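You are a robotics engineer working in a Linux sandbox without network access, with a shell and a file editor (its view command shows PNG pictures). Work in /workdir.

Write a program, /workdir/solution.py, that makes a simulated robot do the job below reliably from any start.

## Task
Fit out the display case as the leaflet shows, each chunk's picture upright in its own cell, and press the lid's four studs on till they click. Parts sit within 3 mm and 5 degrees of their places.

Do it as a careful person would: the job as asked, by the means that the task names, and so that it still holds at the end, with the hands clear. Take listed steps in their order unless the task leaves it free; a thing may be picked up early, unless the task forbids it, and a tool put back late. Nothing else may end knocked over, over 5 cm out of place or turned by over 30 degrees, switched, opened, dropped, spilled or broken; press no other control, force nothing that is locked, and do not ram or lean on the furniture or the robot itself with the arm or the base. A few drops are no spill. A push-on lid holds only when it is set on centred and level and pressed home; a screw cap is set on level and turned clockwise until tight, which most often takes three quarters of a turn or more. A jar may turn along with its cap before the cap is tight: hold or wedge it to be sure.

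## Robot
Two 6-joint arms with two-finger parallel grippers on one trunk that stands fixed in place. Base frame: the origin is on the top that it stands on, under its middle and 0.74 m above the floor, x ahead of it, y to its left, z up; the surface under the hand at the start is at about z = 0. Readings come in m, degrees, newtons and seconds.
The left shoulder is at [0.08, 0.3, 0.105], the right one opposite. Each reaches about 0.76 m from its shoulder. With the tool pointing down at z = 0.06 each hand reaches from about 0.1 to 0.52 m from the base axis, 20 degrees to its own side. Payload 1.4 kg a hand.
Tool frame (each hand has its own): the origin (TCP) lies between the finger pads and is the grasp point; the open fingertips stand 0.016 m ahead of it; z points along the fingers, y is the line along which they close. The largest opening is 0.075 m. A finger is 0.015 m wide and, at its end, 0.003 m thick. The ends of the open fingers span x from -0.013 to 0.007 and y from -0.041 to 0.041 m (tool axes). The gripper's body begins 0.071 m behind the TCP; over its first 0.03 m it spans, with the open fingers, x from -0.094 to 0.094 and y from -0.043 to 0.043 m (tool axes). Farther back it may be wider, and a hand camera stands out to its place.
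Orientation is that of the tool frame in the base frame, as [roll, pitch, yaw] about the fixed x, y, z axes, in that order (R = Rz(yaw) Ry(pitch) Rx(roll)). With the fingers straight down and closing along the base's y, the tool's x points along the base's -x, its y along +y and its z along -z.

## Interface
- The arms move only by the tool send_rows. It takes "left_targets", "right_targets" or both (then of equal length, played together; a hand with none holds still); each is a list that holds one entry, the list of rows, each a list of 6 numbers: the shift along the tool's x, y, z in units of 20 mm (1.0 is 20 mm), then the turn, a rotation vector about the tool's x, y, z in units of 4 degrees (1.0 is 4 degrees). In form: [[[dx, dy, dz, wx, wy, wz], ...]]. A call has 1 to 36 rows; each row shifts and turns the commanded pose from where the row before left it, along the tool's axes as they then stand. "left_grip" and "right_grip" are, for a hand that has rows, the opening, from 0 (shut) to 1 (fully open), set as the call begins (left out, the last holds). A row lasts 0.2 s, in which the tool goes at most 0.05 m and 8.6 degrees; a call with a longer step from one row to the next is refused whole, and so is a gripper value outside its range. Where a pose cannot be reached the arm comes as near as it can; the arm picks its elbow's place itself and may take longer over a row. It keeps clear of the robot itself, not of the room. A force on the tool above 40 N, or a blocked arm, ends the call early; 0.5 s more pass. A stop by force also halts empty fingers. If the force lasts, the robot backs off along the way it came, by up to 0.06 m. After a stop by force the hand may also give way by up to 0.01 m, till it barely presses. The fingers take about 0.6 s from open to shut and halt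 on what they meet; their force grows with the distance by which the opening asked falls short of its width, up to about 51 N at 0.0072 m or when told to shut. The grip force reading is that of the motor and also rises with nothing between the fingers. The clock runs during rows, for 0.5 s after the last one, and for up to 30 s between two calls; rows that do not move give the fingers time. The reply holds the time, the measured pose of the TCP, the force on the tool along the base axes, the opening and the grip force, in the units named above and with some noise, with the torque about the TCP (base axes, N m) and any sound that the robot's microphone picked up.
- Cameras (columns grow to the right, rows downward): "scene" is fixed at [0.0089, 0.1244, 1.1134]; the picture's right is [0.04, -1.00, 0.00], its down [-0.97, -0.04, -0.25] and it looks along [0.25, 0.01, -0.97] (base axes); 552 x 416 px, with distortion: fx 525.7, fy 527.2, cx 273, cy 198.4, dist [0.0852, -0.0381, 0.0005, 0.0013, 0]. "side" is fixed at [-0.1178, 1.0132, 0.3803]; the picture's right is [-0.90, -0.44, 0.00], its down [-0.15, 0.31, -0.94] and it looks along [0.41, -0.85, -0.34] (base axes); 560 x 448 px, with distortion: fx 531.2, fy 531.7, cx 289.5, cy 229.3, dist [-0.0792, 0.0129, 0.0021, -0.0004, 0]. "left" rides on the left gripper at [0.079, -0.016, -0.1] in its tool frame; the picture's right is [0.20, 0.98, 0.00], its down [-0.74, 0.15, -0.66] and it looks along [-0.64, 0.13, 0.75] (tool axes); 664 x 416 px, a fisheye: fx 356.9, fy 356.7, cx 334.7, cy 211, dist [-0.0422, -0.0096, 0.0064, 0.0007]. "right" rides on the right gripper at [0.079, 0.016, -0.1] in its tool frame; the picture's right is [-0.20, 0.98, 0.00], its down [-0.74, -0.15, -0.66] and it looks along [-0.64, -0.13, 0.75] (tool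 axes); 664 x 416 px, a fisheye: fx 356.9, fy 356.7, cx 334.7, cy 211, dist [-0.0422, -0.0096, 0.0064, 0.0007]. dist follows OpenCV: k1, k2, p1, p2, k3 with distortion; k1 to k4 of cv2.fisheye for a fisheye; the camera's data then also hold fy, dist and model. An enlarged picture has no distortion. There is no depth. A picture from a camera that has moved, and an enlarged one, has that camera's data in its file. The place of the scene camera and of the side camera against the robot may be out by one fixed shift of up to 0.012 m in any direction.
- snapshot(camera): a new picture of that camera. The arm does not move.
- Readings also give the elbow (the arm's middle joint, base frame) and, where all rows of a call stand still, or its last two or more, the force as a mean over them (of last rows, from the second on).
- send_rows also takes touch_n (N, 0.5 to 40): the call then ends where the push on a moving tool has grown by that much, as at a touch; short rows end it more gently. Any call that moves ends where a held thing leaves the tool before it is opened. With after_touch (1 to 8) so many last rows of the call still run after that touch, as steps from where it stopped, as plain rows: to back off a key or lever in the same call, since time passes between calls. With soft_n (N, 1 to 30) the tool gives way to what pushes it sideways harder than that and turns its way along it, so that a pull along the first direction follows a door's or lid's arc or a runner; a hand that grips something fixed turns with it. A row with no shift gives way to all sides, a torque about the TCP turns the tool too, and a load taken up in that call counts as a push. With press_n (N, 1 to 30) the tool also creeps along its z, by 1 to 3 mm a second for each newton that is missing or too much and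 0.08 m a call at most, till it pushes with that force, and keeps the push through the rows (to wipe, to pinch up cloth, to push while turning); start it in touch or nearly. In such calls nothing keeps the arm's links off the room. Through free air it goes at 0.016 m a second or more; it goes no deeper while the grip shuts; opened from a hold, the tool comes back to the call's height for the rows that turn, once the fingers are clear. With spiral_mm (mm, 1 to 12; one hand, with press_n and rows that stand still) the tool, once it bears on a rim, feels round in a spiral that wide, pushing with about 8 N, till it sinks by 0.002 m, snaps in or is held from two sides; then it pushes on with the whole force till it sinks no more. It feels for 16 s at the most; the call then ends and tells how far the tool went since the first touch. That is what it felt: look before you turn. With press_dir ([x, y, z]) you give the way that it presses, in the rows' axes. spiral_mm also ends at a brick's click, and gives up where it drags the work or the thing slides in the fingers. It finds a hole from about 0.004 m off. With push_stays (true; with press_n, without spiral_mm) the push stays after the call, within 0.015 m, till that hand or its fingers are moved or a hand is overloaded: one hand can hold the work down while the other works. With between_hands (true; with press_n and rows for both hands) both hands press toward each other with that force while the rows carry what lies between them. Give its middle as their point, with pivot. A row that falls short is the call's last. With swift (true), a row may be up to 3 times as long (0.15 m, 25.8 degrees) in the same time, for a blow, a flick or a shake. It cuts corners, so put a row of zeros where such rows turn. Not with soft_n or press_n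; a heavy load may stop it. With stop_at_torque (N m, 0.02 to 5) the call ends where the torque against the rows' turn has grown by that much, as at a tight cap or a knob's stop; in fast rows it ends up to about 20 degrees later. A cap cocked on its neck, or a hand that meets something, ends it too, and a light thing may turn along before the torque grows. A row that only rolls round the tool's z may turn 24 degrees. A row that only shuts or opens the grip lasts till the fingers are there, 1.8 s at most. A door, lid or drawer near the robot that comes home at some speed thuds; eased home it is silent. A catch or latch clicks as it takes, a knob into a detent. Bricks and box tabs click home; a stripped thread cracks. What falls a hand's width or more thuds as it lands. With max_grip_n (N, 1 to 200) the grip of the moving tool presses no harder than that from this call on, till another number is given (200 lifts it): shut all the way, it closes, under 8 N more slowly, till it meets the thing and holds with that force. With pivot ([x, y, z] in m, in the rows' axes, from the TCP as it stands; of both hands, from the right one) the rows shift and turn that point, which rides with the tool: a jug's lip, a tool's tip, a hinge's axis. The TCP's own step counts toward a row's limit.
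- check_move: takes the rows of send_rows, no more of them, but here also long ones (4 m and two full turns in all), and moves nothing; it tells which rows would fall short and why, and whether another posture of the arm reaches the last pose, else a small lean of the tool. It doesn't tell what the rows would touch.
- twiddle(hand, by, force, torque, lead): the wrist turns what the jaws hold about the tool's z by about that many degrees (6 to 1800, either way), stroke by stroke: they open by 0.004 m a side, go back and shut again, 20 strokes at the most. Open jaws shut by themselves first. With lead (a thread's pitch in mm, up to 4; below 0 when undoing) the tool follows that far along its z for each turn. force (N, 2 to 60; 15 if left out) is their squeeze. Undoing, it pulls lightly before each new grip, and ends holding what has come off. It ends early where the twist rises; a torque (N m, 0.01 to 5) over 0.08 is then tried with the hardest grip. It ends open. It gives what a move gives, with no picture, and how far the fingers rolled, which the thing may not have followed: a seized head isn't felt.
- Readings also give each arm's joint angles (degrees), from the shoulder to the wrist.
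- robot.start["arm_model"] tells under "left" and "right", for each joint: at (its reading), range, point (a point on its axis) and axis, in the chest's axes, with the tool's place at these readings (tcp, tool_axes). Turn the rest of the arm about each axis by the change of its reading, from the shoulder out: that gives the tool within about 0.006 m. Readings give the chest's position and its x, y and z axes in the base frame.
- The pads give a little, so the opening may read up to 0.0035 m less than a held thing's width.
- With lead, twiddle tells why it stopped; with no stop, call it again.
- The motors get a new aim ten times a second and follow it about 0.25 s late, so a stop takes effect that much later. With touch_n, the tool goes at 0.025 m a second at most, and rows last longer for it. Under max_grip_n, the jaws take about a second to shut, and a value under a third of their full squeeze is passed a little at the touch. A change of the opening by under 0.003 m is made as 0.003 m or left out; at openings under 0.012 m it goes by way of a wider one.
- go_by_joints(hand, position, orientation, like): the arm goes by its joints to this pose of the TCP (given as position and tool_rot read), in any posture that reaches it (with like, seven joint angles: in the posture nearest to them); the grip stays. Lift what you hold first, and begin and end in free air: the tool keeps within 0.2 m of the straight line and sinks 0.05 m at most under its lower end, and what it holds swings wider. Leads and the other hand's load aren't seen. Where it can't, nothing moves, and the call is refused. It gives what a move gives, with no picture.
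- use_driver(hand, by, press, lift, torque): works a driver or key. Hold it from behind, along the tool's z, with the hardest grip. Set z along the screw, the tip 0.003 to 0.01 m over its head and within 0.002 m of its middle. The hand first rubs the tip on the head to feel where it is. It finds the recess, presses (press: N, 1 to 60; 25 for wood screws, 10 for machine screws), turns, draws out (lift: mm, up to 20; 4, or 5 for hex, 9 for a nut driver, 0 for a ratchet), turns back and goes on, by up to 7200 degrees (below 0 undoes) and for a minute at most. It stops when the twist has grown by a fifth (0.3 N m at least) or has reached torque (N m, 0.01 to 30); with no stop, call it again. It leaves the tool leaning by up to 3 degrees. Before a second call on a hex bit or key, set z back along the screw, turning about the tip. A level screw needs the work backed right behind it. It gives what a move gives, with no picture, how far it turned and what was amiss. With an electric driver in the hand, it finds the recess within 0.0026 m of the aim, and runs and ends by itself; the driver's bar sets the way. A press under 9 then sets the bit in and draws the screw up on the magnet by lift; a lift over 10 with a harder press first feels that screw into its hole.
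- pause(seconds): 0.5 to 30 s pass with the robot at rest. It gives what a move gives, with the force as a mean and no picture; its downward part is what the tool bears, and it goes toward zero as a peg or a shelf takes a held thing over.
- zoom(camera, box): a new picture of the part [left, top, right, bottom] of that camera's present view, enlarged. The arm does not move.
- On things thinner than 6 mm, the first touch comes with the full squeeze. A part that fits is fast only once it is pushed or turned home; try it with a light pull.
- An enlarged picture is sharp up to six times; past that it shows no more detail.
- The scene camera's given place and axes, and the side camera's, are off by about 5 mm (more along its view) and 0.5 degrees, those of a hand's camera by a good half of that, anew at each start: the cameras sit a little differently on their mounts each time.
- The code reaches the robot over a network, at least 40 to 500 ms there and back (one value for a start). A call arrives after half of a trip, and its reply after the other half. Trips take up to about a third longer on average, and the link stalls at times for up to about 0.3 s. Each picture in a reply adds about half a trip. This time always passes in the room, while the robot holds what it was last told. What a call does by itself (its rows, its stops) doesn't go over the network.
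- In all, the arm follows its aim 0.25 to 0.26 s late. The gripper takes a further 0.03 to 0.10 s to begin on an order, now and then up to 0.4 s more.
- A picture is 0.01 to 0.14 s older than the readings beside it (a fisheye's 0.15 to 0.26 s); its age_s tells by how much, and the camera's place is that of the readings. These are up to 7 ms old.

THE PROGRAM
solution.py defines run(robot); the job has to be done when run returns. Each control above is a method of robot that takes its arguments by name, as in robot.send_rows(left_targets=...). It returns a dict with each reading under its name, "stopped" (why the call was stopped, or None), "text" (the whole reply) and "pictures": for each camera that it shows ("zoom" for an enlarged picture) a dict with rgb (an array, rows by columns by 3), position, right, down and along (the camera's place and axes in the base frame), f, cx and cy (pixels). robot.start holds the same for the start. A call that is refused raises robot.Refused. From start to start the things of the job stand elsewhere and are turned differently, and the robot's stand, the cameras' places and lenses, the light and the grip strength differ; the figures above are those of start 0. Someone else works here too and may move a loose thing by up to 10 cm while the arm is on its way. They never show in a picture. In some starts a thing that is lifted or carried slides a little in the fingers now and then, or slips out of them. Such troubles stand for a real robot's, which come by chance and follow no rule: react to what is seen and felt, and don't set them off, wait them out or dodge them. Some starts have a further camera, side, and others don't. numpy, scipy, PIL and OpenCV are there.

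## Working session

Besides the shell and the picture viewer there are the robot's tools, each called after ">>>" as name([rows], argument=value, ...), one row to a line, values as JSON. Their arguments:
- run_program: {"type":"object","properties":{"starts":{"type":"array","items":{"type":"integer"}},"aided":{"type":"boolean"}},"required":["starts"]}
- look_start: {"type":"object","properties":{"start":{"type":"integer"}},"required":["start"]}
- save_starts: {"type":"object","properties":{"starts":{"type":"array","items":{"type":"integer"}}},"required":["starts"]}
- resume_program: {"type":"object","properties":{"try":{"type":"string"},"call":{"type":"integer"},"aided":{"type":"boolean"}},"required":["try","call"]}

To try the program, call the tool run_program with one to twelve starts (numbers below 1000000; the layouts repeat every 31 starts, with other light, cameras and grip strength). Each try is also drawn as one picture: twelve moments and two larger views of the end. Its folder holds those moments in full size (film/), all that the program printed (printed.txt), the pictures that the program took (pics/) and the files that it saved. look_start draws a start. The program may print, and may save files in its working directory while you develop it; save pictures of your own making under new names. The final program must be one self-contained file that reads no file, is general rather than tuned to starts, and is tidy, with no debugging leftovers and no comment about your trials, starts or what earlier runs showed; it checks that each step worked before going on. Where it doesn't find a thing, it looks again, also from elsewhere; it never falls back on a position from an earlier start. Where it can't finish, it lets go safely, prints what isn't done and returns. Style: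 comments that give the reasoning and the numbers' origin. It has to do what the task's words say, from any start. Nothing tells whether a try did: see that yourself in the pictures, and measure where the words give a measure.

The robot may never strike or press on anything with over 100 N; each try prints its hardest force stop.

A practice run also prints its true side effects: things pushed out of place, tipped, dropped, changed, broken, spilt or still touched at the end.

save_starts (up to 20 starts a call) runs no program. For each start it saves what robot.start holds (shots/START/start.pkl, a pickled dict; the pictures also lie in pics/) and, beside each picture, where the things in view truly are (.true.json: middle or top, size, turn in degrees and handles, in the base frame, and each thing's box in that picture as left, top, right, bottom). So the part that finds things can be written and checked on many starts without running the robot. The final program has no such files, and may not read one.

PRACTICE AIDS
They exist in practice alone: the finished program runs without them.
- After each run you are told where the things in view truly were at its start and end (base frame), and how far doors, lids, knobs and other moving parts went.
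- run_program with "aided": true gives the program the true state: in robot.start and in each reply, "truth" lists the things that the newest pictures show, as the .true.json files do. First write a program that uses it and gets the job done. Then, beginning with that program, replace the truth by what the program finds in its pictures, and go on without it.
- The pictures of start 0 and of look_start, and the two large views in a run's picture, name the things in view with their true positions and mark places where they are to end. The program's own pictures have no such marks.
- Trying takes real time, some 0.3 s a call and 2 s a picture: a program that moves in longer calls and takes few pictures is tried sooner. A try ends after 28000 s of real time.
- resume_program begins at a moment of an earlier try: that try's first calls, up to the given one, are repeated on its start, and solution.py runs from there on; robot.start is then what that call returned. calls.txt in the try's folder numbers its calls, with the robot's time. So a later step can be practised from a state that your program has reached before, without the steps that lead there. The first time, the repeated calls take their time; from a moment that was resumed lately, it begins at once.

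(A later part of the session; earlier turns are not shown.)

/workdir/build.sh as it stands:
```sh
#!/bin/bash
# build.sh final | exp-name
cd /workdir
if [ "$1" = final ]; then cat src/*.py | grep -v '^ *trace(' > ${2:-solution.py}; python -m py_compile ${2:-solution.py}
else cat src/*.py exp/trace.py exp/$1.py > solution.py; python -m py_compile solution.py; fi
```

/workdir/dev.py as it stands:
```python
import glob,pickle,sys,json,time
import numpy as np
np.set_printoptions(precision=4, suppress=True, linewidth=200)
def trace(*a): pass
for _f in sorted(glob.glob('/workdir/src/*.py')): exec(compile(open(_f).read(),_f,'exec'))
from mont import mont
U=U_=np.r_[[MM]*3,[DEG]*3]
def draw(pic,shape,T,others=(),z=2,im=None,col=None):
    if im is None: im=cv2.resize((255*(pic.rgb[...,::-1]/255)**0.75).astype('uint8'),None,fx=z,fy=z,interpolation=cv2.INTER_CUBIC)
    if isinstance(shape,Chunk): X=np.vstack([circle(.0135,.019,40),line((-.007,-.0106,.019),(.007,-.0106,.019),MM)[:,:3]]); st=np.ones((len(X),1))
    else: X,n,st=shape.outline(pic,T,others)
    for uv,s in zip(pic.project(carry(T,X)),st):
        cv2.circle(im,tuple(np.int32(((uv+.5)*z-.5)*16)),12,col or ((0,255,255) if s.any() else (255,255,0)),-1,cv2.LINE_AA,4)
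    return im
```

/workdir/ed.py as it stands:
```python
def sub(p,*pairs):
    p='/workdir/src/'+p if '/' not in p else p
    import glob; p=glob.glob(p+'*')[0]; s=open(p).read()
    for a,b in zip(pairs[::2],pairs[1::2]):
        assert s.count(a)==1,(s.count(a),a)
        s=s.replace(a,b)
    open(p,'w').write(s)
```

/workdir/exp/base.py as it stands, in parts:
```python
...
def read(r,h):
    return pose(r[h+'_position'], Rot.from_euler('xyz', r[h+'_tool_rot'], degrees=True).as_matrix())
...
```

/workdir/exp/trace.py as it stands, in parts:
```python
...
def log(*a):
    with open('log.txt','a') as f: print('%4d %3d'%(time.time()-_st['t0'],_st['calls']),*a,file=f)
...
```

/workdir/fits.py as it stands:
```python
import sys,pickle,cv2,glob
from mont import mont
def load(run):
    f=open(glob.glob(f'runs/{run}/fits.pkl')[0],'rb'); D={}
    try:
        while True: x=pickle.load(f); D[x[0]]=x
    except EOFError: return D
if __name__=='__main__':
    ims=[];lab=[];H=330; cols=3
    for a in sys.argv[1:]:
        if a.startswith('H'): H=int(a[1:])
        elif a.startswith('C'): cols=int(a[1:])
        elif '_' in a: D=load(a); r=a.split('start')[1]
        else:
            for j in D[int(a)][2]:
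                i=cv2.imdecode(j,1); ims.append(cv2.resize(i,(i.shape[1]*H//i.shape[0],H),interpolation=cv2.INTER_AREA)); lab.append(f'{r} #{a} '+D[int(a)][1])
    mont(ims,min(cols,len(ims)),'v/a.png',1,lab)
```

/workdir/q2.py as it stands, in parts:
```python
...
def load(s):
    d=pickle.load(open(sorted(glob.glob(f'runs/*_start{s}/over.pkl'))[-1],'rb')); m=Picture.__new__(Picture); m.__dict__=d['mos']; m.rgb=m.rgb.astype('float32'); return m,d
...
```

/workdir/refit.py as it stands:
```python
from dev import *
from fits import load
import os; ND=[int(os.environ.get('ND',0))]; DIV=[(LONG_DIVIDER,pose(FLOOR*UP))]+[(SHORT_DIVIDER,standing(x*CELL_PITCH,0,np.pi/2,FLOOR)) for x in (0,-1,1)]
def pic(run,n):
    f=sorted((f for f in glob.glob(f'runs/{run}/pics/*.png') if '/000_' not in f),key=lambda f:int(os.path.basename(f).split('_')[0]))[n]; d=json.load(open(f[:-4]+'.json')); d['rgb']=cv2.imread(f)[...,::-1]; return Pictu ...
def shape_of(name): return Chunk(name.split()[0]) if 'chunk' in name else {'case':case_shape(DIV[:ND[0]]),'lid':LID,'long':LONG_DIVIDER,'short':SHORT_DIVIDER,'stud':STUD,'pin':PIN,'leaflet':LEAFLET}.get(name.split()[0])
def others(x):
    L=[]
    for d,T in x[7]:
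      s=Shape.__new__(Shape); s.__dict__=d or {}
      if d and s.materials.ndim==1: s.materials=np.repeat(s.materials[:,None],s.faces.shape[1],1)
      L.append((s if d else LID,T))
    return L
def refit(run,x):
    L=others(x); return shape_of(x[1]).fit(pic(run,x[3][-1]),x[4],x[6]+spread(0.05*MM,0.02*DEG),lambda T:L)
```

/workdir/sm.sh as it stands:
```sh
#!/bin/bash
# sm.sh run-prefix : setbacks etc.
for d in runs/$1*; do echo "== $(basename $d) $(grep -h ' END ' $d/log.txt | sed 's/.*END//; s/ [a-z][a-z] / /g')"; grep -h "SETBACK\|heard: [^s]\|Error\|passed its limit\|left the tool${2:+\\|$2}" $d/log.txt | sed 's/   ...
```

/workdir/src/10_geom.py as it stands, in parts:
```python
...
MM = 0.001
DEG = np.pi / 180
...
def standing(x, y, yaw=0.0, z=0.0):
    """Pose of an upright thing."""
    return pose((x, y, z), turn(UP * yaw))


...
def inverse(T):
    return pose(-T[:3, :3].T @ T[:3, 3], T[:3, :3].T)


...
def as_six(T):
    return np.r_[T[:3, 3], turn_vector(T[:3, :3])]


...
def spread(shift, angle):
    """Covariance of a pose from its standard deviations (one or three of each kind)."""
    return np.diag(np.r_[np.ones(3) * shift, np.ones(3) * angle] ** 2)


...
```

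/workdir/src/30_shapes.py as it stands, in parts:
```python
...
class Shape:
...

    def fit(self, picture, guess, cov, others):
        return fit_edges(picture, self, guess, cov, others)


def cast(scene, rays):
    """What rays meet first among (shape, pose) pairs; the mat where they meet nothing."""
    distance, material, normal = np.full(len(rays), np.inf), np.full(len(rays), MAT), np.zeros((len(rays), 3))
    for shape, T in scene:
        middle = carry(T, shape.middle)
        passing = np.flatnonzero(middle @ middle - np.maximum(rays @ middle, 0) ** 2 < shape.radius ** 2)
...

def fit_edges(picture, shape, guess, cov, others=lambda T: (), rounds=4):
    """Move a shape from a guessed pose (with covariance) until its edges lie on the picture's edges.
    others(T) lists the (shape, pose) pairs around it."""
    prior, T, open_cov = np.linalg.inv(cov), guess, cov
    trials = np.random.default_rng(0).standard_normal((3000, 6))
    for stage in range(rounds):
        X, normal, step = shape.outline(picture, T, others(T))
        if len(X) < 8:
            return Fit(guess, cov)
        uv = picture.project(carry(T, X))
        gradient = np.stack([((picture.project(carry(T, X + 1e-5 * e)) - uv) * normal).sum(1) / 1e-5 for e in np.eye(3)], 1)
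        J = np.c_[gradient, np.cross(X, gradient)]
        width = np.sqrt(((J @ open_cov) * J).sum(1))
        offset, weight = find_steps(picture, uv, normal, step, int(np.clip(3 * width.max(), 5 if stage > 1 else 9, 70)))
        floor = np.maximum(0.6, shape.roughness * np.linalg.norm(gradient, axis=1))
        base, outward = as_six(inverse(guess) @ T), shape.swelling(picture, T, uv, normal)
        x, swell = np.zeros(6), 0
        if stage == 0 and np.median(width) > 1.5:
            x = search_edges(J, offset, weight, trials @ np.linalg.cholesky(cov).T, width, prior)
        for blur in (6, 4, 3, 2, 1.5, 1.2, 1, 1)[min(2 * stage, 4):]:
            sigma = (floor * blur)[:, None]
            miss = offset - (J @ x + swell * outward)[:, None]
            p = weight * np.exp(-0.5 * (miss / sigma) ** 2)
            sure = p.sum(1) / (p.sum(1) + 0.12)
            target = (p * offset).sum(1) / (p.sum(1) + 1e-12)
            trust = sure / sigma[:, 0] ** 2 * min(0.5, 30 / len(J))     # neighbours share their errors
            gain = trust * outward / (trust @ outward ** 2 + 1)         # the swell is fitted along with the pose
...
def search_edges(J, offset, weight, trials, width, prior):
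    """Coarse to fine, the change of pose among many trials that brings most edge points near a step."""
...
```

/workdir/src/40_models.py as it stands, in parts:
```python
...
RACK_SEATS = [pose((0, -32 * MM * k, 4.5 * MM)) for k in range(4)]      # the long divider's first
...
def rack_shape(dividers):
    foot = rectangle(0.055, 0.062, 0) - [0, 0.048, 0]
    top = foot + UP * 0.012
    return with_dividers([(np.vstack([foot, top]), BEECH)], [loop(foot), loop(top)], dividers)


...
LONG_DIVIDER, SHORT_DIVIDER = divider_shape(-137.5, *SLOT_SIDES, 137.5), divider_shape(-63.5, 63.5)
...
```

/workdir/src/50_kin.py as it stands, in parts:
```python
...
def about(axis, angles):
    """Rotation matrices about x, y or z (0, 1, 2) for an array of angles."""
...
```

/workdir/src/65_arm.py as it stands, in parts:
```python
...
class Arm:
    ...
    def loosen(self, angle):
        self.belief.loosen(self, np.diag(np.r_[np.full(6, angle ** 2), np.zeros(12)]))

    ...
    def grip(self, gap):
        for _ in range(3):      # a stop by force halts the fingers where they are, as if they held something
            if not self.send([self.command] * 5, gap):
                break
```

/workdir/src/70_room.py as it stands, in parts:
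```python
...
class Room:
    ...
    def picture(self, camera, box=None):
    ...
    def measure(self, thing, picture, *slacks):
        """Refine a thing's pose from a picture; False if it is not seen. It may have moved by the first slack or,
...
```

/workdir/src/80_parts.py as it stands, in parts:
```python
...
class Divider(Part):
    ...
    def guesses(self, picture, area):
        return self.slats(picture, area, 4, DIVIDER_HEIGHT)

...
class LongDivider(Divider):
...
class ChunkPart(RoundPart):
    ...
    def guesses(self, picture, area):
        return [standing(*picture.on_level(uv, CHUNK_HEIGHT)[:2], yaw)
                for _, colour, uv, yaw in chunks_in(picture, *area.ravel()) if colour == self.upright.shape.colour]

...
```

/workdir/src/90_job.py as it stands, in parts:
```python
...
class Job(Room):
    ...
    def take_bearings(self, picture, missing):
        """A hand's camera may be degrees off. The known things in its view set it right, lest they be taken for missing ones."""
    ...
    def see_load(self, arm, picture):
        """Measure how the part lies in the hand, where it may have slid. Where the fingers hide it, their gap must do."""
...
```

```bash
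cd /workdir && export OMP_NUM_THREADS=1 PYTHONPATH=.:$PYTHONPATH && grep -n "def fit\|fit_edges\|^class " src/40_models* src/45_find* src/55_hand* && python - <<'E'
from ed import sub
sub('30','''    def fit(self, picture, guess, cov, others):
        return fit_edges(picture, self, guess, cov, others)
''','''    def fit(self, picture, guess, cov, others):
        """A fair fit may have matched the long edges alone and be well off along them, so the search goes on from there."""
        first = fit_edges(picture, self, guess, cov, others)
        if not 0.35 < first.share < 0.8:
            return first
        open_cov = np.linalg.inv(first.information / 100 + np.linalg.inv(cov))
        second = fit_edges(picture, self, guess, cov, others, (first.T, open_cov))
        return second if second.share > first.share + 0.1 and second.count > first.count else first
''',
'''def fit_edges(picture, shape, guess, cov, others=lambda T: (), rounds=4):
    """Move a shape from a guessed pose (with covariance) until its edges lie on the picture's edges.
    others(T) lists the (shape, pose) pairs around it."""
    prior, T, open_cov = np.linalg.inv(cov), guess, cov
''','''def fit_edges(picture, shape, guess, cov, others=lambda T: (), start=None):
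    """Move a shape from a guessed pose (with covariance) until its edges lie on the picture's edges.
    others(T) lists the (shape, pose) pairs around it; start is another pose and covariance to search about."""
    prior, (T, open_cov) = np.linalg.inv(cov), start or (guess, cov)
''','for stage in range(rounds):','for stage in range(4):',
'''        if stage == 0 and np.median(width) > 1.5:
            x = search_edges(J, offset, weight, trials @ np.linalg.cholesky(cov).T, width, prior)''',
'''        if stage == 0 and (start or np.median(width) > 1.5):
            x = search_edges(J, offset, weight, trials @ np.linalg.cholesky(open_cov).T, width, prior)''')
E
cat > t2.py <<'E'
from refit import *
import collections
cnt=collections.Counter()
for run in sys.argv[1:]:
    D=load(run); log=open(f'runs/{run}/log.txt').read().split('\n'); nd=0; ND_={}; taken=0
    for l in log:
        if 'LEFT' in l and 'divider' in l: nd+=1
        if 'fit#' in l: ND_[int(l.split('fit#')[1].split()[0])]=min(nd,4)
    for n,x in D.items():
        if not 0.35<x[8]<0.8 or x[3][-1]<0 or 'chunk' in x[1] or x[1] in('leaflet','pin'): continue
        ND[0]=k=ND_[n]
        sh=rack_shape([(SHORT_DIVIDER,RACK_SEATS[j]) for j in range(k+1,4)]) if x[1]=='rack' else shape_of(x[1])
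        if x[1]=='case' and x[8]>.7: continue
        L=others(x); p=pic(run,x[3][-1]); cov=x[6]+spread(0.05*MM,0.02*DEG)
        a=fit_edges(p,sh,x[4],cov,lambda T:L)
        if not .35<a.share<.8: continue
        b=fit_edges(p,sh,x[4],cov,lambda T:L,(a.T,np.linalg.inv(a.information/100+np.linalg.inv(cov))))
        cnt[x[1][:4]]+=1
        if b.share>a.share+.07 and b.count>a.count: print(run,n,x[1],'%.2f %.2f %.2f'%(x[8],a.share,b.share),int(a.count),int(b.count),(as_six(inverse(a.T)@b.T)/U).round(1),flush=True)
print(cnt)
E
(timeout 550 python t2.py 067_start155 067_start156 067_start84 067_start105 065_start156 065_start147 065_start148 065_start149 > o1.txt 2>&1 &  timeout 550 python t2.py 062_start132 067_start152 067_start157 065_start150 065_start151 065_start152 065_start153 065_start154 > o2.txt 2>&1; wait); cat o1.txt o2.txt
```

```text
src/40_models.py:51:class Slat(Shape):
src/40_models.py:86:class Turned(Shape):
src/40_models.py:111:class Lid(Shape):
src/40_models.py:165:class Chunk(Shape):
src/40_models.py:226:    def fit(self, picture, guess, cov, others):
src/55_hand.py:51:class FingerOutline:
067_start155 67 long divider 0.54 0.54 0.68 52 62 [-1.7  0.   0.4 -0.  -0.7  0.1]
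067_start156 31 rack 0.50 0.50 0.86 169 255 [20.6 -0.  -0.1 -0.2 -0.5  0.3]
067_start156 33 rack 0.51 0.51 0.79 150 222 [-16.2   0.1   0.3   0.2   0.    0.2]
067_start156 94 case 0.45 0.45 0.82 182 335 [ 7.  -3.  -5.5  1.3 -0.6  0.4]
067_start156 162 long divider 0.38 0.38 0.61 26 38 [ 1.1  0.3 -2.8 -0.8  1.2  0. ]
067_start156 175 long divider 0.46 0.46 0.60 31 43 [-3.1  0.1 -1.4 -0.1 -2.3  0. ]
067_start156 186 long divider 0.45 0.45 0.61 37 52 [-0.6 -0.2 -2.1 -0.1 -0.1 -0. ]
067_start156 262 short divider 1 0.35 0.35 0.42 15 17 [-0.4  0.1  1.4  0.3  1.1 -0.1]
067_start105 51 long divider 0.61 0.68 0.80 108 124 [ 6.2  0.   0.   0.   0.7 -0.1]
067_start105 54 long divider 0.62 0.68 0.79 89 103 [ 6.7  0.   0.4 -0.1 -0.2  0. ]
067_start105 60 case 0.46 0.46 0.84 191 351 [ 4.2 -1.7 -5.  -0.4 -0.4  0.1]
067_start105 94 short divider 1 0.52 0.66 0.73 42 45 [ 1.3  1.8 -5.2 -2.8 -0.4 -0.3]
067_start105 105 short divider 1 0.68 0.63 0.83 70 97 [ 5.7 -0.2 -4.1  1.  -0.6  0.1]
065_start156 31 rack 0.51 0.51 0.85 170 253 [20.8 -0.  -0.  -0.2 -0.4  0.3]
065_start156 33 rack 0.49 0.49 0.79 146 220 [-15.8   0.1   0.4   0.2   0.    0.2]
065_start148 59 short divider 2 0.52 0.61 0.70 65 75 [-0.3  0.5  0.2  1.5  0.4 -0.4]
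Counter({'long': 145, 'shor': 106, 'rack': 24, 'stud': 17, 'lid': 13, 'case': 6})
065_start154 316 stud 1 0.58 0.58 0.97 39 64 [-10.   -1.1  -9.5  -0.   30.7   3.8]
065_start154 363 stud 1 0.35 0.35 0.47 28 37 [ 1.3  1.1  0.5  6.7  0.1 -0. ]
065_start154 376 stud 1 0.35 0.35 0.44 25 32 [-3.5 -1.7 -2.1 -6.5 26.6 -4.4]
Counter({'shor': 222, 'long': 43, 'stud': 43, 'lid': 32, 'case': 9, 'rack': 6})
```

```bash
cd /workdir && export OMP_NUM_THREADS=1 PYTHONPATH=.:$PYTHONPATH && cat > t3.py <<'E'
from refit import *
tot=0
for run in sys.argv[1:]:
    run=run.split('/')[-1]
    try: D=load(run)
    except Exception: continue
    log=open(f'runs/{run}/log.txt').read().split('\n')
    for l,m in zip(log,log[1:]):
        if 'fit#' in l and 'long divider' in l and 'in hand' in m:
            n=int(l.split('fit#')[1].split()[0]); x=D[n]
            if abs(x[4][0,1])<.8: continue
            try: p=pic(run,x[3][-1])
            except Exception: break
            L=others(x); cov=x[6]+spread(0.05*MM,0.02*DEG)
            a=LONG_DIVIDER.fit(p,x[4],cov,lambda T:L)
            b=LONG_DIVIDER.fit(p,x[4],cov+spread([4*MM,0,4*MM],[0,4.8*DEG,0]),lambda T:L); tot+=1
            d=as_six(inverse(a.T)@b.T)/U
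            if b.share*min(1,b.count/a.count)>a.share+.04 and abs(d[0])>2: print(run,n,'%.2f %.2f %.2f'%(x[8],a.share,b.share),int(a.count),int(b.count),d.round(1),flush=True)
print(tot)
E
(timeout 550 python t3.py runs/067_start{155,84,105,152,157} runs/06[56]* > o1.txt 2>&1 &  timeout 550 python t3.py runs/06[234]* runs/05[2-7]* > o2.txt 2>&1; wait); cat o1.txt o2.txt
```

```text
067_start155 58 0.72 0.72 0.85 62 74 [-6.2 -0.4 -1.  -0.   0.2 -0. ]
067_start155 60 0.74 0.74 0.87 64 76 [-6.1 -0.3 -1.  -0.   0.2 -0. ]
067_start155 62 0.69 0.69 0.81 60 71 [-6.1 -0.3 -1.  -0.   0.2 -0. ]
067_start155 64 0.72 0.72 0.85 62 75 [-6.1 -0.3 -1.  -0.   0.1 -0. ]
138
276
```

```bash
cd /workdir && export OMP_NUM_THREADS=1 PYTHONPATH=.:$PYTHONPATH && python - <<'E'
from ed import sub
sub('70','''    leeway = 0.0        # how much less of its outline will do where it is expected
''','''    leeway = 0.0        # how much less of its outline will do where it is expected
    surplus = 0.2       # how much more of it makes a wider search needless
''','thing.enough + 0.2:','thing.enough + thing.surplus:',
'''        """But for the long divider's ends, it looks the same the other way round."""
        for T in super().guesses(picture, area):
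            yield from (T, T @ standing(0, RACK_SEATS[3][1, 3], np.pi))
''','''        """But for the long divider's ends it looks the same the other way round, so later on it is taken to face as it did."""
        for T in super().guesses(picture, area):
            ways = T, T @ standing(0, RACK_SEATS[3][1, 3], np.pi)
            yield from (way for way in ways if not self.known or way[:3, 0] @ self.T[:3, 0] > 0)
''',
'''"""Believe a thing to lie as in that of these guesses which fits its picture best; False if none fits."""''',
'''"""Believe a thing to lie as in that of these guesses which fits best, or in a tie the first; False if none fits."""''',
'''                tried.append((merit + thing.favour * (lie is thing.upright), len(tried), picture, guess, lie, J, fit))
''','''                merit += thing.favour * (lie is thing.upright) + 0.01 * (not tried)
                tried.append((merit, len(tried), picture, guess, lie, J, fit))
''')
sub('80','''class LongDivider(Divider):
''','''class LongDivider(Divider):
    surplus = 0.4       # with its ends out of view, it fits fairly well a notch's width further along
''')
sub('90','''            part.in_doubt = False
''','''            part.in_doubt = part in self.dividers and part.lie is part.flat     # its notch may not have been in view
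''','''    def take_bearings(self, picture, missing):
        """A hand's camera may be degrees off. The known things in its view set it right, lest they be taken for missing ones."""''',
'''    def take_bearings(self, picture, missing=()):
        """A hand's camera may be degrees off; the known things in its view set it right."""''',
'''            self.take_bearings(picture, wanted)
''','''            self.take_bearings(picture, wanted)     # lest known things be taken for missing ones
''',
'''                    self.measure(thing, picture, spread(0.2 * MM, 0))
''','''                    self.measure(thing, picture, spread(0.2 * MM, 0))
        return picture
''',
'''        self.see_load(giver, self.picture(giver.side))
''','''        self.see_load(giver, self.take_bearings(self.picture(giver.side)))
''','''                if not self.measure(part, self.picture(taker.side), spread(0.5 * MM, 0.5 * DEG), spread(3 * MM, 3 * DEG)):''',
'''                picture = self.take_bearings(self.picture(taker.side))
                if not self.measure(part, picture, spread(0.5 * MM, 0.5 * DEG), spread(3 * MM, 3 * DEG)):''',
'''            giver.grip(part.flat.opening)
''','''            giver.grip(part.flat.opening)
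            part.loosen([4 * MM, 0, 2 * MM], 0)     # seen edge on, its distance was hard to tell
''')
E
./build.sh e18; grep -n "LIMIT" exp/trace.py | head -2
```

```text
2:LIMIT=3300
9:    if time.time()-_st['t0']>LIMIT: raise TimeoutError('too long')
```

>>> run_program(starts=[152,155,156,84,105,93,112,76], aided=true)

```text
start 152: the program ran to its end; ended at 671 s after 326 calls; force stops 0; side effects: none; picture: runs/068_start152/film.png
truly, at the start (base frame, m): display case middle [0.338, 0.2, 0.024], turned -90.0 degrees; long divider middle [0.318, 0.584, 0.019], turned -67.0 degrees; short divider middle [0.23, 0.546, 0.019], turned -67.0 degrees; short divider middle [0.26, 0.559, 0.019], turned -67.0 degrees; short divider middle [0.289, 0.572, 0.019], turned -67.0 degrees; red painted chunk middle [0.132, 0.081, 0.01], turned -36.0 degrees; yellow painted chunk middle [0.268, -0.153, 0.01], turned -120.0 degrees; blue painted chunk middle [0.338, 0.0, 0.01], turned 75.0 degrees; pink painted chunk middle [0.227, 0.299, 0.01], turned 21.0 degrees; green painted chunk middle [0.436, -0.175, 0.01], turned -94.0 degrees; black painted chunk middle [0.101, -0.179, 0.01], turned 73.0 degrees; orange painted chunk middle [0.299, -0.085, 0.01], turned 79.0 degrees; purple painted chunk middle [0.484, 0.103, 0.01], turned 40.0 degrees; clear lid middle [0.576, -0.123, 0.012], turned -92.0 degrees; press stud middle [0.444, 0.364, 0.008], turned 68.0 degrees; press stud middle [0.287, 0.412, 0.008], turned 53.0 degrees
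truly, at the end (base frame, m): display case middle [0.337, 0.201, 0.024], turned -90.0 degrees; long divider middle [0.337, 0.201, 0.022], turned -90.0 degrees; short divider middle [0.23, 0.546, 0.019], turned -67.0 degrees; short divider middle [0.337, 0.269, 0.022], turned 0.0 degrees; short divider middle [0.337, 0.201, 0.022], turned -180.0 degrees; red painted chunk middle [0.132, 0.081, 0.01], turned -36.0 degrees; yellow painted chunk middle [0.268, -0.153, 0.01], turned -120.0 degrees; blue painted chunk middle [0.338, 0.0, 0.01], turned 75.0 degrees; pink painted chunk middle [0.227, 0.299, 0.01], turned 21.0 degrees; green painted chunk middle [0.436, -0.175, 0.01], turned -94.0 degrees; black painted chunk middle [0.101, -0.179, 0.01], turned 73.0 degrees; orange painted chunk middle [0.299, -0.085, 0.01], turned 79.0 degrees; purple painted chunk middle [0.484, 0.103, 0.01], turned 40.0 degrees; clear lid middle [0.576, -0.123, 0.012], turned -92.0 degrees; press stud middle [0.444, 0.364, 0.008], turned 68.0 degrees; press stud middle [0.287, 0.412, 0.008], turned 53.0 degrees

start 155: the program ran to its end; ended at 565 s after 302 calls; force stops 1, the hardest at 40 N; side effects: none; picture: runs/068_start155/film.png
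truly, at the start (base frame, m): display case middle [0.363, 0.103, 0.024], turned -176.0 degrees; long divider middle [0.249, 0.432, 0.019], turned -110.0 degrees; short divider middle [0.159, 0.465, 0.019], turned -110.0 degrees; short divider middle [0.189, 0.454, 0.019], turned -110.0 degrees; short divider middle [0.219, 0.443, 0.019], turned -110.0 degrees; red painted chunk middle [0.191, 0.226, 0.01], turned -88.0 degrees; yellow painted chunk middle [0.093, 0.0, 0.01], turned 175.0 degrees; blue painted chunk middle [0.348, -0.129, 0.01], turned 149.0 degrees; pink painted chunk middle [0.434, 0.325, 0.01], turned 30.0 degrees; green painted chunk middle [0.15, -0.174, 0.01], turned 97.0 degrees; black painted chunk middle [0.329, -0.037, 0.01], turned 19.0 degrees; orange painted chunk middle [0.321, -0.21, 0.01], turned -28.0 degrees; purple painted chunk middle [0.228, -0.159, 0.01], turned 4.0 degrees; clear lid middle [0.559, -0.132, 0.012], turned -2.0 degrees; press stud middle [0.098, 0.561, 0.008], turned 155.0 degrees; press stud middle [0.407, 0.451, 0.008], turned -112.0 degrees
truly, at the end (base frame, m): display case middle [0.363, 0.103, 0.024], turned -176.0 degrees; long divider middle [0.363, 0.103, 0.022], turned 4.0 degrees; short divider middle [0.158, 0.465, 0.019], turned -110.0 degrees; short divider middle [0.431, 0.108, 0.022], turned 94.0 degrees; short divider middle [0.363, 0.103, 0.022], turned 94.0 degrees; red painted chunk middle [0.191, 0.226, 0.01], turned -88.0 degrees; yellow painted chunk middle [0.093, 0.0, 0.01], turned 175.0 degrees; blue painted chunk middle [0.348, -0.129, 0.01], turned 149.0 degrees; pink painted chunk middle [0.434, 0.325, 0.01], turned 30.0 degrees; green painted chunk middle [0.15, -0.174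, 0.01], turned 97.0 degrees; black painted chunk middle [0.329, -0.037, 0.01], turned 19.0 degrees; orange painted chunk middle [0.321, -0.21, 0.01], turned -28.0 degrees; purple painted chunk middle [0.228, -0.159, 0.01], turned 4.0 degrees; clear lid middle [0.559, -0.132, 0.012], turned -2.0 degrees; press stud middle [0.098, 0.561, 0.008], turned 155.0 degrees; press stud middle [0.407, 0.451, 0.008], turned -112.0 degrees

start 156: the program ran to its end; ended at 705 s after 321 calls; force stops 1, the hardest at 40 N; side effects: none; picture: runs/068_start156/film.png
truly, at the start (base frame, m): display case middle [0.324, 0.163, 0.024], turned 95.0 degrees; long divider middle [0.276, 0.564, 0.019], turned -72.0 degrees; short divider middle [0.185, 0.535, 0.019], turned -72.0 degrees; short divider middle [0.215, 0.545, 0.019], turned -72.0 degrees; short divider middle [0.246, 0.555, 0.019], turned -72.0 degrees; red painted chunk middle [0.346, -0.095, 0.01], turned 104.0 degrees; yellow painted chunk middle [0.403, -0.307, 0.01], turned 31.0 degrees; blue painted chunk middle [0.127, -0.156, 0.01], turned -120.0 degrees; pink painted chunk middle [0.147, 0.204, 0.01], turned 130.0 degrees; green painted chunk middle [0.461, 0.051, 0.01], turned -102.0 degrees; black painted chunk middle [0.097, 0.061, 0.01], turned -80.0 degrees; orange painted chunk middle [0.376, -0.229, 0.01], turned 106.0 degrees; purple painted chunk middle [0.182, 0.075, 0.01], turned -81.0 degrees; clear lid middle [0.557, -0.104, 0.012], turned -175.0 degrees; press stud middle [0.46, 0.257, 0.008], turned 160.0 degrees; press stud middle [0.172, 0.362, 0.008], turned 110.0 degrees
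truly, at the end (base frame, m): display case middle [0.324, 0.163, 0.024], turned 95.0 degrees; long divider middle [0.324, 0.162, 0.022], turned 95.0 degrees; short divider middle [0.186, 0.535, 0.019], turned -72.0 degrees; short divider middle [0.33, 0.095, 0.022], turned -175.0 degrees; short divider middle [0.323, 0.162, 0.022], turned 5.0 degrees; red painted chunk middle [0.346, -0.095, 0.01], turned 104.0 degrees; yellow painted chunk middle [0.403, -0.307, 0.01], turned 31.0 degrees; blue painted chunk middle [0.127, -0.156, 0.01], turned -120.0 degrees; pink painted chunk middle [0.147, 0.204, 0.01], turned 130.0 degrees; green painted chunk middle [0.461, 0.051, 0.01], turned -102.0 degrees; black painted chunk middle [0.097, 0.061, 0.01], turned -80.0 degrees; orange painted chunk middle [0.376, -0.229, 0.01], turned 106.0 degrees; purple painted chunk middle [0.182, 0.075, 0.01], turned -81.0 degrees; clear lid middle [0.557, -0.104, 0.012], turned -175.0 degrees; press stud middle [0.46, 0.257, 0.008], turned 160.0 degrees; press stud middle [0.172, 0.362, 0.008], turned 110.0 degrees

start 84: the program ran to its end; ended at 767 s after 319 calls; force stops 0; side effects: none; picture: runs/068_start84/film.png
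truly, at the start (base frame, m): display case middle [0.233, -0.118, 0.024], turned 107.0 degrees; long divider middle [0.32, 0.235, 0.019], turned -90.0 degrees; short divider middle [0.224, 0.235, 0.019], turned -90.0 degrees; short divider middle [0.256, 0.235, 0.019], turned -90.0 degrees; short divider middle [0.288, 0.235, 0.019], turned -90.0 degrees; red painted chunk middle [0.319, -0.649, 0.01], turned -67.0 degrees; yellow painted chunk middle [0.169, -0.488, 0.01], turned 144.0 degrees; blue painted chunk middle [0.187, -0.642, 0.01], turned -128.0 degrees; pink painted chunk middle [0.3, -0.463, 0.01], turned 2.0 degrees; green painted chunk middle [0.52, -0.304, 0.01], turned -99.0 degrees; black painted chunk middle [0.403, -0.263, 0.01], turned -121.0 degrees; orange painted chunk middle [0.323, -0.4, 0.01], turned 0.0 degrees; purple painted chunk middle [0.407, -0.1, 0.01], turned -45.0 degrees; clear lid middle [0.506, -0.544, 0.012], turned 122.0 degrees; press stud middle [0.087, 0.103, 0.008], turned 179.0 degrees; press stud middle [0.577, 0.275, 0.008], turned -14.0 degrees
truly, at the end (base frame, m): display case middle [0.233, -0.119, 0.024], turned 107.0 degrees; long divider middle [0.233, -0.119, 0.022], turned -73.0 degrees; short divider middle [0.222, 0.235, 0.019], turned -90.0 degrees; short divider middle [0.252, -0.184, 0.022], turned 16.0 degrees; short divider middle [0.232, -0.119, 0.022], turned 17.0 degrees; red painted chunk middle [0.319, -0.649, 0.01], turned -67.0 degrees; yellow painted chunk middle [0.169, -0.488, 0.01], turned 144.0 degrees; blue painted chunk middle [0.187, -0.642, 0.01], turned -128.0 degrees; pink painted chunk middle [0.3, -0.463, 0.01], turned 2.0 degrees; green painted chunk middle [0.52, -0.304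, 0.01], turned -99.0 degrees; black painted chunk middle [0.403, -0.263, 0.01], turned -121.0 degrees; orange painted chunk middle [0.323, -0.4, 0.01], turned 0.0 degrees; purple painted chunk middle [0.407, -0.1, 0.01], turned -45.0 degrees; clear lid middle [0.506, -0.544, 0.012], turned 122.0 degrees; press stud middle [0.087, 0.103, 0.008], turned 179.0 degrees; press stud middle [0.577, 0.275, 0.008], turned -14.0 degrees

start 105: the program ran to its end; ended at 583 s after 332 calls; force stops 0; side effects: none; picture: runs/068_start105/film.png
truly, at the start (base frame, m): display case middle [0.367, 0.193, 0.024], turned -76.0 degrees; long divider middle [0.227, 0.39, 0.019], turned -95.0 degrees; short divider middle [0.131, 0.398, 0.019], turned -95.0 degrees; short divider middle [0.163, 0.395, 0.019], turned -95.0 degrees; short divider middle [0.195, 0.392, 0.019], turned -95.0 degrees; red painted chunk middle [0.129, 0.079, 0.01], turned -90.0 degrees; yellow painted chunk middle [0.135, 0.146, 0.01], turned 35.0 degrees; blue painted chunk middle [0.31, -0.043, 0.01], turned 79.0 degrees; pink painted chunk middle [0.139, 0.251, 0.01], turned -70.0 degrees; green painted chunk middle [0.214, -0.148, 0.01], turned -29.0 degrees; black painted chunk middle [0.308, -0.214, 0.01], turned -22.0 degrees; orange painted chunk middle [0.241, -0.017, 0.01], turned 83.0 degrees; purple painted chunk middle [0.186, -0.063, 0.01], turned 57.0 degrees; clear lid middle [0.622, -0.146, 0.012], turned -100.0 degrees; press stud middle [0.397, 0.658, 0.008], turned -110.0 degrees; press stud middle [0.43, 0.434, 0.008], turned 120.0 degrees
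truly, at the end (base frame, m): display case middle [0.367, 0.193, 0.024], turned -76.0 degrees; long divider middle [0.366, 0.193, 0.022], turned 104.0 degrees; short divider middle [0.132, 0.397, 0.019], turned -95.0 degrees; short divider middle [0.35, 0.258, 0.022], turned -166.0 degrees; short divider middle [0.366, 0.193, 0.022], turned -166.0 degrees; red painted chunk middle [0.129, 0.079, 0.01], turned -90.0 degrees; yellow painted chunk middle [0.135, 0.146, 0.01], turned 35.0 degrees; blue painted chunk middle [0.31, -0.043, 0.01], turned 79.0 degrees; pink painted chunk middle [0.139, 0.251, 0.01], turned -70.0 degrees; green painted chunk middle [0.214, -0.148, 0.01], turned -29.0 degrees; black painted chunk middle [0.308, -0.214, 0.01], turned -22.0 degrees; orange painted chunk middle [0.241, -0.017, 0.01], turned 83.0 degrees; purple painted chunk middle [0.186, -0.063, 0.01], turned 57.0 degrees; clear lid middle [0.622, -0.146, 0.012], turned -100.0 degrees; press stud middle [0.397, 0.658, 0.008], turned -110.0 degrees; press stud middle [0.43, 0.434, 0.008], turned 120.0 degrees

start 93: the program ran to its end; ended at 835 s after 379 calls; force stops 0; side effects: none; picture: runs/068_start93/film.png
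truly, at the start (base frame, m): display case middle [0.363, 0.103, 0.024], turned -176.0 degrees; long divider middle [0.249, 0.432, 0.019], turned -110.0 degrees; short divider middle [0.159, 0.465, 0.019], turned -110.0 degrees; short divider middle [0.189, 0.454, 0.019], turned -110.0 degrees; short divider middle [0.219, 0.443, 0.019], turned -110.0 degrees; red painted chunk middle [0.191, 0.226, 0.01], turned -88.0 degrees; yellow painted chunk middle [0.093, 0.0, 0.01], turned 175.0 degrees; blue painted chunk middle [0.348, -0.129, 0.01], turned 149.0 degrees; pink painted chunk middle [0.434, 0.325, 0.01], turned 30.0 degrees; green painted chunk middle [0.15, -0.174, 0.01], turned 97.0 degrees; black painted chunk middle [0.329, -0.037, 0.01], turned 19.0 degrees; orange painted chunk middle [0.321, -0.21, 0.01], turned -28.0 degrees; purple painted chunk middle [0.228, -0.159, 0.01], turned 4.0 degrees; clear lid middle [0.559, -0.132, 0.012], turned -2.0 degrees; press stud middle [0.098, 0.561, 0.008], turned 155.0 degrees; press stud middle [0.407, 0.451, 0.008], turned -112.0 degrees
truly, at the end (base frame, m): display case middle [0.363, 0.103, 0.024], turned -176.0 degrees; long divider middle [0.363, 0.103, 0.022], turned -176.0 degrees; short divider middle [0.159, 0.464, 0.019], turned -109.0 degrees; short divider middle [0.431, 0.108, 0.022], turned 94.0 degrees; short divider middle [0.364, 0.103, 0.022], turned -86.0 degrees; red painted chunk middle [0.191, 0.226, 0.01], turned -88.0 degrees; yellow painted chunk middle [0.093, 0.0, 0.01], turned 175.0 degrees; blue painted chunk middle [0.348, -0.129, 0.01], turned 149.0 degrees; pink painted chunk middle [0.434, 0.325, 0.01], turned 30.0 degrees; green painted chunk middle [0.15, -0.174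, 0.01], turned 97.0 degrees; black painted chunk middle [0.329, -0.037, 0.01], turned 19.0 degrees; orange painted chunk middle [0.321, -0.21, 0.01], turned -28.0 degrees; purple painted chunk middle [0.228, -0.159, 0.01], turned 4.0 degrees; clear lid middle [0.559, -0.132, 0.012], turned -2.0 degrees; press stud middle [0.098, 0.561, 0.008], turned 155.0 degrees; press stud middle [0.407, 0.451, 0.008], turned -112.0 degrees

start 112: the program ran to its end; ended at 642 s after 281 calls; force stops 0; side effects: none; picture: runs/068_start112/film.png
truly, at the start (base frame, m): display case middle [0.287, 0.152, 0.024], turned -171.0 degrees; long divider middle [0.399, 0.464, 0.019], turned -84.0 degrees; short divider middle [0.303, 0.453, 0.019], turned -84.0 degrees; short divider middle [0.335, 0.457, 0.019], turned -84.0 degrees; short divider middle [0.367, 0.46, 0.019], turned -84.0 degrees; red painted chunk middle [0.249, -0.258, 0.01], turned -32.0 degrees; yellow painted chunk middle [0.387, -0.187, 0.01], turned -72.0 degrees; blue painted chunk middle [0.132, -0.238, 0.01], turned 20.0 degrees; pink painted chunk middle [0.323, -0.242, 0.01], turned 67.0 degrees; green painted chunk middle [0.265, -0.034, 0.01], turned 143.0 degrees; black painted chunk middle [0.111, -0.078, 0.01], turned 50.0 degrees; orange painted chunk middle [0.092, -0.158, 0.01], turned -141.0 degrees; purple painted chunk middle [0.343, -0.032, 0.01], turned 16.0 degrees; clear lid middle [0.581, -0.206, 0.012], turned 72.0 degrees; press stud middle [0.454, 0.336, 0.008], turned -80.0 degrees; press stud middle [0.45, 0.376, 0.008], turned -70.0 degrees
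truly, at the end (base frame, m): display case middle [0.287, 0.152, 0.024], turned -171.0 degrees; long divider middle [0.287, 0.153, 0.022], turned 9.0 degrees; short divider middle [0.307, 0.454, 0.019], turned -84.0 degrees; short divider middle [0.354, 0.163, 0.022], turned 99.0 degrees; short divider middle [0.287, 0.153, 0.022], turned -81.0 degrees; red painted chunk middle [0.249, -0.258, 0.01], turned -32.0 degrees; yellow painted chunk middle [0.387, -0.187, 0.01], turned -72.0 degrees; blue painted chunk middle [0.132, -0.238, 0.01], turned 20.0 degrees; pink painted chunk middle [0.323, -0.242, 0.01], turned 67.0 degrees; green painted chunk middle [0.265, -0.034, 0.01], turned 143.0 degrees; black painted chunk middle [0.111, -0.078, 0.01], turned 50.0 degrees; orange painted chunk middle [0.092, -0.158, 0.01], turned -141.0 degrees; purple painted chunk middle [0.343, -0.032, 0.01], turned 16.0 degrees; clear lid middle [0.581, -0.206, 0.012], turned 72.0 degrees; press stud middle [0.454, 0.336, 0.008], turned -80.0 degrees; press stud middle [0.45, 0.376, 0.008], turned -70.0 degrees

start 76: the program ran to its end; ended at 847 s after 364 calls; force stops 0; side effects: none; picture: runs/068_start76/film.png
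truly, at the start (base frame, m): display case middle [0.272, 0.114, 0.024], turned -171.0 degrees; long divider middle [0.344, 0.558, 0.019], turned -100.0 degrees; short divider middle [0.249, 0.575, 0.019], turned -100.0 degrees; short divider middle [0.281, 0.569, 0.019], turned -100.0 degrees; short divider middle [0.312, 0.564, 0.019], turned -100.0 degrees; red painted chunk middle [0.116, -0.187, 0.01], turned 157.0 degrees; yellow painted chunk middle [0.325, -0.289, 0.01], turned -47.0 degrees; blue painted chunk middle [0.288, -0.071, 0.01], turned 102.0 degrees; pink painted chunk middle [0.182, -0.135, 0.01], turned 158.0 degrees; green painted chunk middle [0.153, -0.283, 0.01], turned -39.0 degrees; black painted chunk middle [0.277, -0.126, 0.01], turned -93.0 degrees; orange painted chunk middle [0.204, -0.044, 0.01], turned 148.0 degrees; purple painted chunk middle [0.259, 0.29, 0.01], turned -89.0 degrees; clear lid middle [0.546, -0.145, 0.012], turned 155.0 degrees; press stud middle [0.325, 0.315, 0.008], turned -9.0 degrees; press stud middle [0.425, 0.266, 0.008], turned -1.0 degrees
truly, at the end (base frame, m): display case middle [0.272, 0.114, 0.024], turned -171.0 degrees; long divider middle [0.272, 0.114, 0.022], turned 9.0 degrees; short divider middle [0.25, 0.575, 0.019], turned -100.0 degrees; short divider middle [0.339, 0.125, 0.022], turned 99.0 degrees; short divider middle [0.272, 0.114, 0.022], turned -81.0 degrees; red painted chunk middle [0.116, -0.187, 0.01], turned 157.0 degrees; yellow painted chunk middle [0.325, -0.289, 0.01], turned -47.0 degrees; blue painted chunk middle [0.288, -0.071, 0.01], turned 102.0 degrees; pink painted chunk middle [0.182, -0.135, 0.01], turned 158.0 degrees; green painted chunk middle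 [0.153, -0.283, 0.01], turned -39.0 degrees; black painted chunk middle [0.277, -0.126, 0.01], turned -93.0 degrees; orange painted chunk middle [0.204, -0.044, 0.01], turned 148.0 degrees; purple painted chunk middle [0.259, 0.29, 0.01], turned -89.0 degrees; clear lid middle [0.546, -0.145, 0.012], turned 155.0 degrees; press stud middle [0.325, 0.315, 0.008], turned -9.0 degrees; press stud middle [0.425, 0.266, 0.008], turned -1.0 degrees
```

```bash
cd /workdir && ./sm.sh 068 "" 12 | cut -c1-150; for r in runs/068*; do echo $r $(grep -c meeting $r/log.txt) $(grep -c shallow $r/log.txt); done; grep -h -B6 -A3 "above 40\|40 N\|force on the tool rose\|stopped in row [0-9]* ([a-z]* hand): [^t]" runs/068_start15[56]/log.txt | cut -c1-200 | head -50; ./build.sh e5
```

```text
== 068_start105 
 142 49 l  the held thing left the tool
 142 49 SETBACK#1 the left arm was held up @ aside fetch take_up take raise_hand withdraw withdraw move follow
== 068_start112 
== 068_start152 
 245 101 SETBACK#1 the long divider cannot be fitted as it is held @ place bring
 489 218 SETBACK#3 the short divider 1 cannot be fitted as it is held @ place bring
== 068_start155 
 231 102 SETBACK#1 the long divider cannot be fitted as it is held @ place bring
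 352 171 l  the force on the tool passed its limit at 40 N 
== 068_start156 
 247 97 SETBACK#1 the long divider cannot be fitted as it is held @ place bring
 429 193 SETBACK#3 the hands cannot meet to pass the short divider 1 @ place fetch hand_over meeting
 609 281 l  the force on the tool passed its limit at 40 N 
== 068_start76 
 223 90 l  the held thing left the tool
 223 90 SETBACK#1 the left arm was held up @ place fetch take_up take raise_hand withdraw withdraw move follow
 242 101 SETBACK#2 the long divider was not where it had been @ place fetch take_up take sight_part sight expect
 576 247 SETBACK#3 the short divider 1 was not where it had been @ place fetch take_up take sight_part expect
== 068_start84 
== 068_start93 
 322 139 SETBACK#1 the long divider cannot be fitted as it is held @ place bring
 353 156 l  the held thing left the tool
 353 156 SETBACK#3 the left arm was held up @ place fetch take_up take raise_hand withdraw withdraw move follow
runs/068_start105 3 3
runs/068_start112 2 3
runs/068_start152 2 4
runs/068_start155 2 3
runs/068_start156 4 3
runs/068_start76 2 6
runs/068_start84 2 3
runs/068_start93 2 4
 348 166   fit#107 short divider 1 left 1 share 0.71 n 87 d [ 1.42 -0.87 -0.77 -0.27 -0.38  0.03] sd [0.44 0.23 1.54 0.37 0.42 0.17]
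 349 167   send l 7 {} [256.1 300.6  51.8] F [-0.04, -0.4, 0.56] gap 0.02 
 350 168   fit#108 short divider 1 left 1 share 0.90 n 88 d [-1.28  0.74  0.51 -0.15  0.39 -0.01] sd [0.5  0.24 1.37 0.3  0.37 0.15]
 351 169   send l 7 {} [256.5 300.   31. ] F [-0.27, -0.17, 0.57] gap 0.02 
 351 170   send l 4 {} [256.8 300.2  29.1] F [0.14, 0.11, 1.13] gap 0.02 
 351 170 at grasp [-0.03 -0.27  0.48 -0.1   0.14 -0.04]
 352 171   send l 5 {'left_grip': 0.0} [256.2 300.2  29. ] F [0.18, 0.24, 2.57] gap 0.0053 stopped in row 1 (left hand): the force on the tool passed its limit at 40 N (the readings are from after the
 353 172   send l 5 {'left_grip': 0.0} [256.5 300.   29.3] F [-0.94, -0.12, 0.2] gap 0.0051  stops so far: 1, the hardest at 40 N
 356 173   send l 10 {} [257.9 300.7 104.2] F [0.17, -0.1, -1.05] gap 0.0051  stops so far: 1, the hardest at 40 N
 358 174   send l 8 {} [268.7 288.8 105.7] F [-0.48, 0.21, -0.2] gap 0.0051  stops so far: 1, the hardest at 40 N
 359 175   fit#109 short divider 1 left 1 share 1.00 n 51 d [-1.58 -0.03  0.49 -0.19  1.23 -0.  ] sd [0.61 0.33 1.59 0.31 0.45 0.28]
 359 175 in hand short divider 1 [-29.06   0.01  28.76 179.91   0.02   1.14]
 362 176   send l 13 {} [267.3 288.4  32.5] F [0.44, 0.37, 0.41] gap 0.0051  stops so far: 1, the hardest at 40 N
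 364 177   send l 7 {'press_n': 2} [266.8 288.3  29.7] F [-0.15, 0.03, 1.75] gap 0.0051  stops so far: 1, the hardest at 40 N
 365 178   send l 5 {'left_grip': 0.13} [267.  287.9  29.4] F [-0.68, 0.3, 1.07] gap 0.0101  stops so far: 1, the hardest at 40 N
 366 179   send l 5 {'left_grip': 0.27} [267.2 287.8  29. ] F [0.63, 0.1, 0.39] gap 0.02  stops so far: 1, the hardest at 40 N
 366 179 KNOCK
 367 180   send l 7 {} [268.2 287.8  47.9] F [-1.25, 0.09, -0.22] gap 0.02  stops so far: 1, the hardest at 40 N
 368 181   send l 8 {} [269.6 288.2 104.8] F [0.18, -0.01, -0.74] gap 0.02  stops so far: 1, the hardest at 40 N
 369 182   fit#110 short divider 1 left 1 share 0.27 n 33 d [ 0.36 -1.49  0.09  0.72  0.08 -0.61] sd [0.54 0.42 0.98 0.75 0.96 0.32]
 369 182 STOOD short divider 1 False [([0.269, 0.323, 0.003], -120.0, 90)]
 371 183   send l 14 {} [245.4 455.4 157.8] F [0.16, -0.35, 0.51] gap 0.02  stops so far: 1, the hardest at 40 N
 375 190   fit#111 short divider 1 scene 1 share 0.09 n 12 d [ 4.96  4.83 -0.22 -0.43  0.17  1.03] sd [1.32 1.92 5.03 1.52 2.72 1.05]
 375 190   fit#112 short divider 1 scene 1 share 0.00 n 0 d [0. 0. 0. 0. 0. 0.] sd [6.6  6.03 5.25 3.01 3.01 3.  ]
 375 190   fit#113 short divider 1 scene 1 share 0.30 n 52 d [ 7.52  1.05 -0.08 -0.    0.01 -0.45] sd [0.59 0.47 1.39 0.2  0.18 0.15]
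--
 375 190   fit#116 short divider 1 scene 1 share 0.27 n 38 d [ 13.33   1.86   6.81 -12.84   4.26   8.33] sd [1.82 4.78 1.87 6.61 1.47 3.91]
 375 190   fit#117 short divider 1 scene 1 share 0.26 n 40 d [-17.02   2.49  -8.69   6.47   5.95 -10.35] sd [1.69 4.64 2.5  7.35 2.11 4.39]
 375 190   fit#118 short divider 1 scene 1 share 0.26 n 52 d [11.36  0.68 12.7  -6.16  1.46 -5.78] sd [2.06 5.04 0.51 3.93 0.4  1.51]
 376 190   fit#119 short divider 1 scene 1 share 0.29 n 56 d [-11.72   0.9    8.15  -0.14   2.8    5.6 ] sd [2.   5.06 0.55 4.69 0.3  1.69]
 376 190 FOUND short divider 1 ['flat'] [276.76 321.21   3.  ] z [-0.86  0.51 -0.  ] x [-0.51 -0.86 -0.  ] TRUE [([0.269, 0.323, 0.003], -120.0, 90)]
 376 190 plan short divider 1 at [0.29 0.31 0.  ] taking 1.96 direct 3.02 left tilt 10 None
 379 191   send l 27 {'left_grip': 0.59} [236.9 270.7 100. ] F [0.25, 0.14, 0.08] gap 0.044  stops so far: 1, the hardest at 40 N
 379 192   fit#120 short divider 1 left 1 share 0.90 n 101 d [-5.54  0.69  1.57 -0.02  0.24 -0.74] sd [0.15 0.77 0.19 0.46 0.29 0.36]
 379 192 surprise 3.733148902074194
 379 192   fit#121 short divider 1 left 1 share 0.95 n 107 d [-0.13 -0.34 -0.05  0.04 -0.12  0.07] sd [0.14 0.63 0.19 0.32 0.29 0.25]
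 379 192   fit#122 short divider 1 left 1 share 0.95 n 107 d [-0.13 -0.34 -0.06  0.04 -0.13  0.07] sd [0.14 0.63 0.19 0.32 0.29 0.25]
 380 192   fit#123 short divider 1 left 1 share 0.64 n 72 d [-0.13 -0.1  -0.09 -0.02 -0.11 -0.01] sd [0.28 0.96 0.21 0.32 0.31 0.25]
 380 192 FOUND short divider 1 ['flat'] [277.84 322.08   2.96] z [-0.86  0.51 -0.  ] x [-0.51 -0.86  0.  ] TRUE [([0.269, 0.323, 0.003], -120.0, 90)]
 381 193   send l 8 {} [240.  281.3  28.2] F [-0.37, -0.3, 0.53] gap 0.044  stops so far: 1, the hardest at 40 N
 381 194   fit#124 short divider 1 left 1 share 0.83 n 98 d [-1.62  0.21 -1.32  0.43  0.28  0.07] sd [0.11 0.65 0.14 0.49 0.21 0.42]
 381 194   fit#125 short divider 1 left 1 share 0.83 n 98 d [-0.05 -0.24 -0.06  0.08  0.05  0.05] sd [0.1  0.48 0.14 0.34 0.21 0.26]
 381 194   fit#126 short divider 1 left 1 share 0.83 n 98 d [-0.05 -0.24 -0.06  0.08  0.05  0.05] sd [0.1  0.48 0.14 0.34 0.21 0.26]
 381 194   fit#127 short divider 1 left 1 share 0.65 n 76 d [-0.71 -0.2  -0.62 -0.06  0.1  -0.04] sd [0.28 0.68 0.15 0.34 0.2  0.26]
 381 194 FOUND short divider 1 ['flat'] [278.66 322.55   2.93] z [-0.86  0.51 -0.  ] x [-0.51 -0.86  0.  ] TRUE [([0.269, 0.323, 0.003], -120.0, 90)]
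 382 195   send l 5 {} [242.  282.6  14.6] F [-1.05, -3.06, 7.54] gap 0.044  stops so far: 1, the hardest at 40 N
 382 195 at grasp [-0.41  0.   -0.48 -0.06 -0.11 -0.04]
 384 196   send l 5 {'left_grip': 0.0} [241.4 284.   14.5] F [-1.11, -1.28, 5.17] gap 0.0271  stops so far: 1, the hardest at 40 N
 387 197   send l 11 {} [238.9 277.4  99.3] F [-0.05, 0.51, -1.22] gap 0.0271  stops so far: 1, the hardest at 40 N
 387 197 meeting -0.9829848204171059 [243.37   1.24 138.81  40.17  16.77   0.71] [-26.78  18.41  99.14  50.91  54.11 -41.2 ] [ 40.95 -11.88 116.28  44.15 -25.4   54.72]
```

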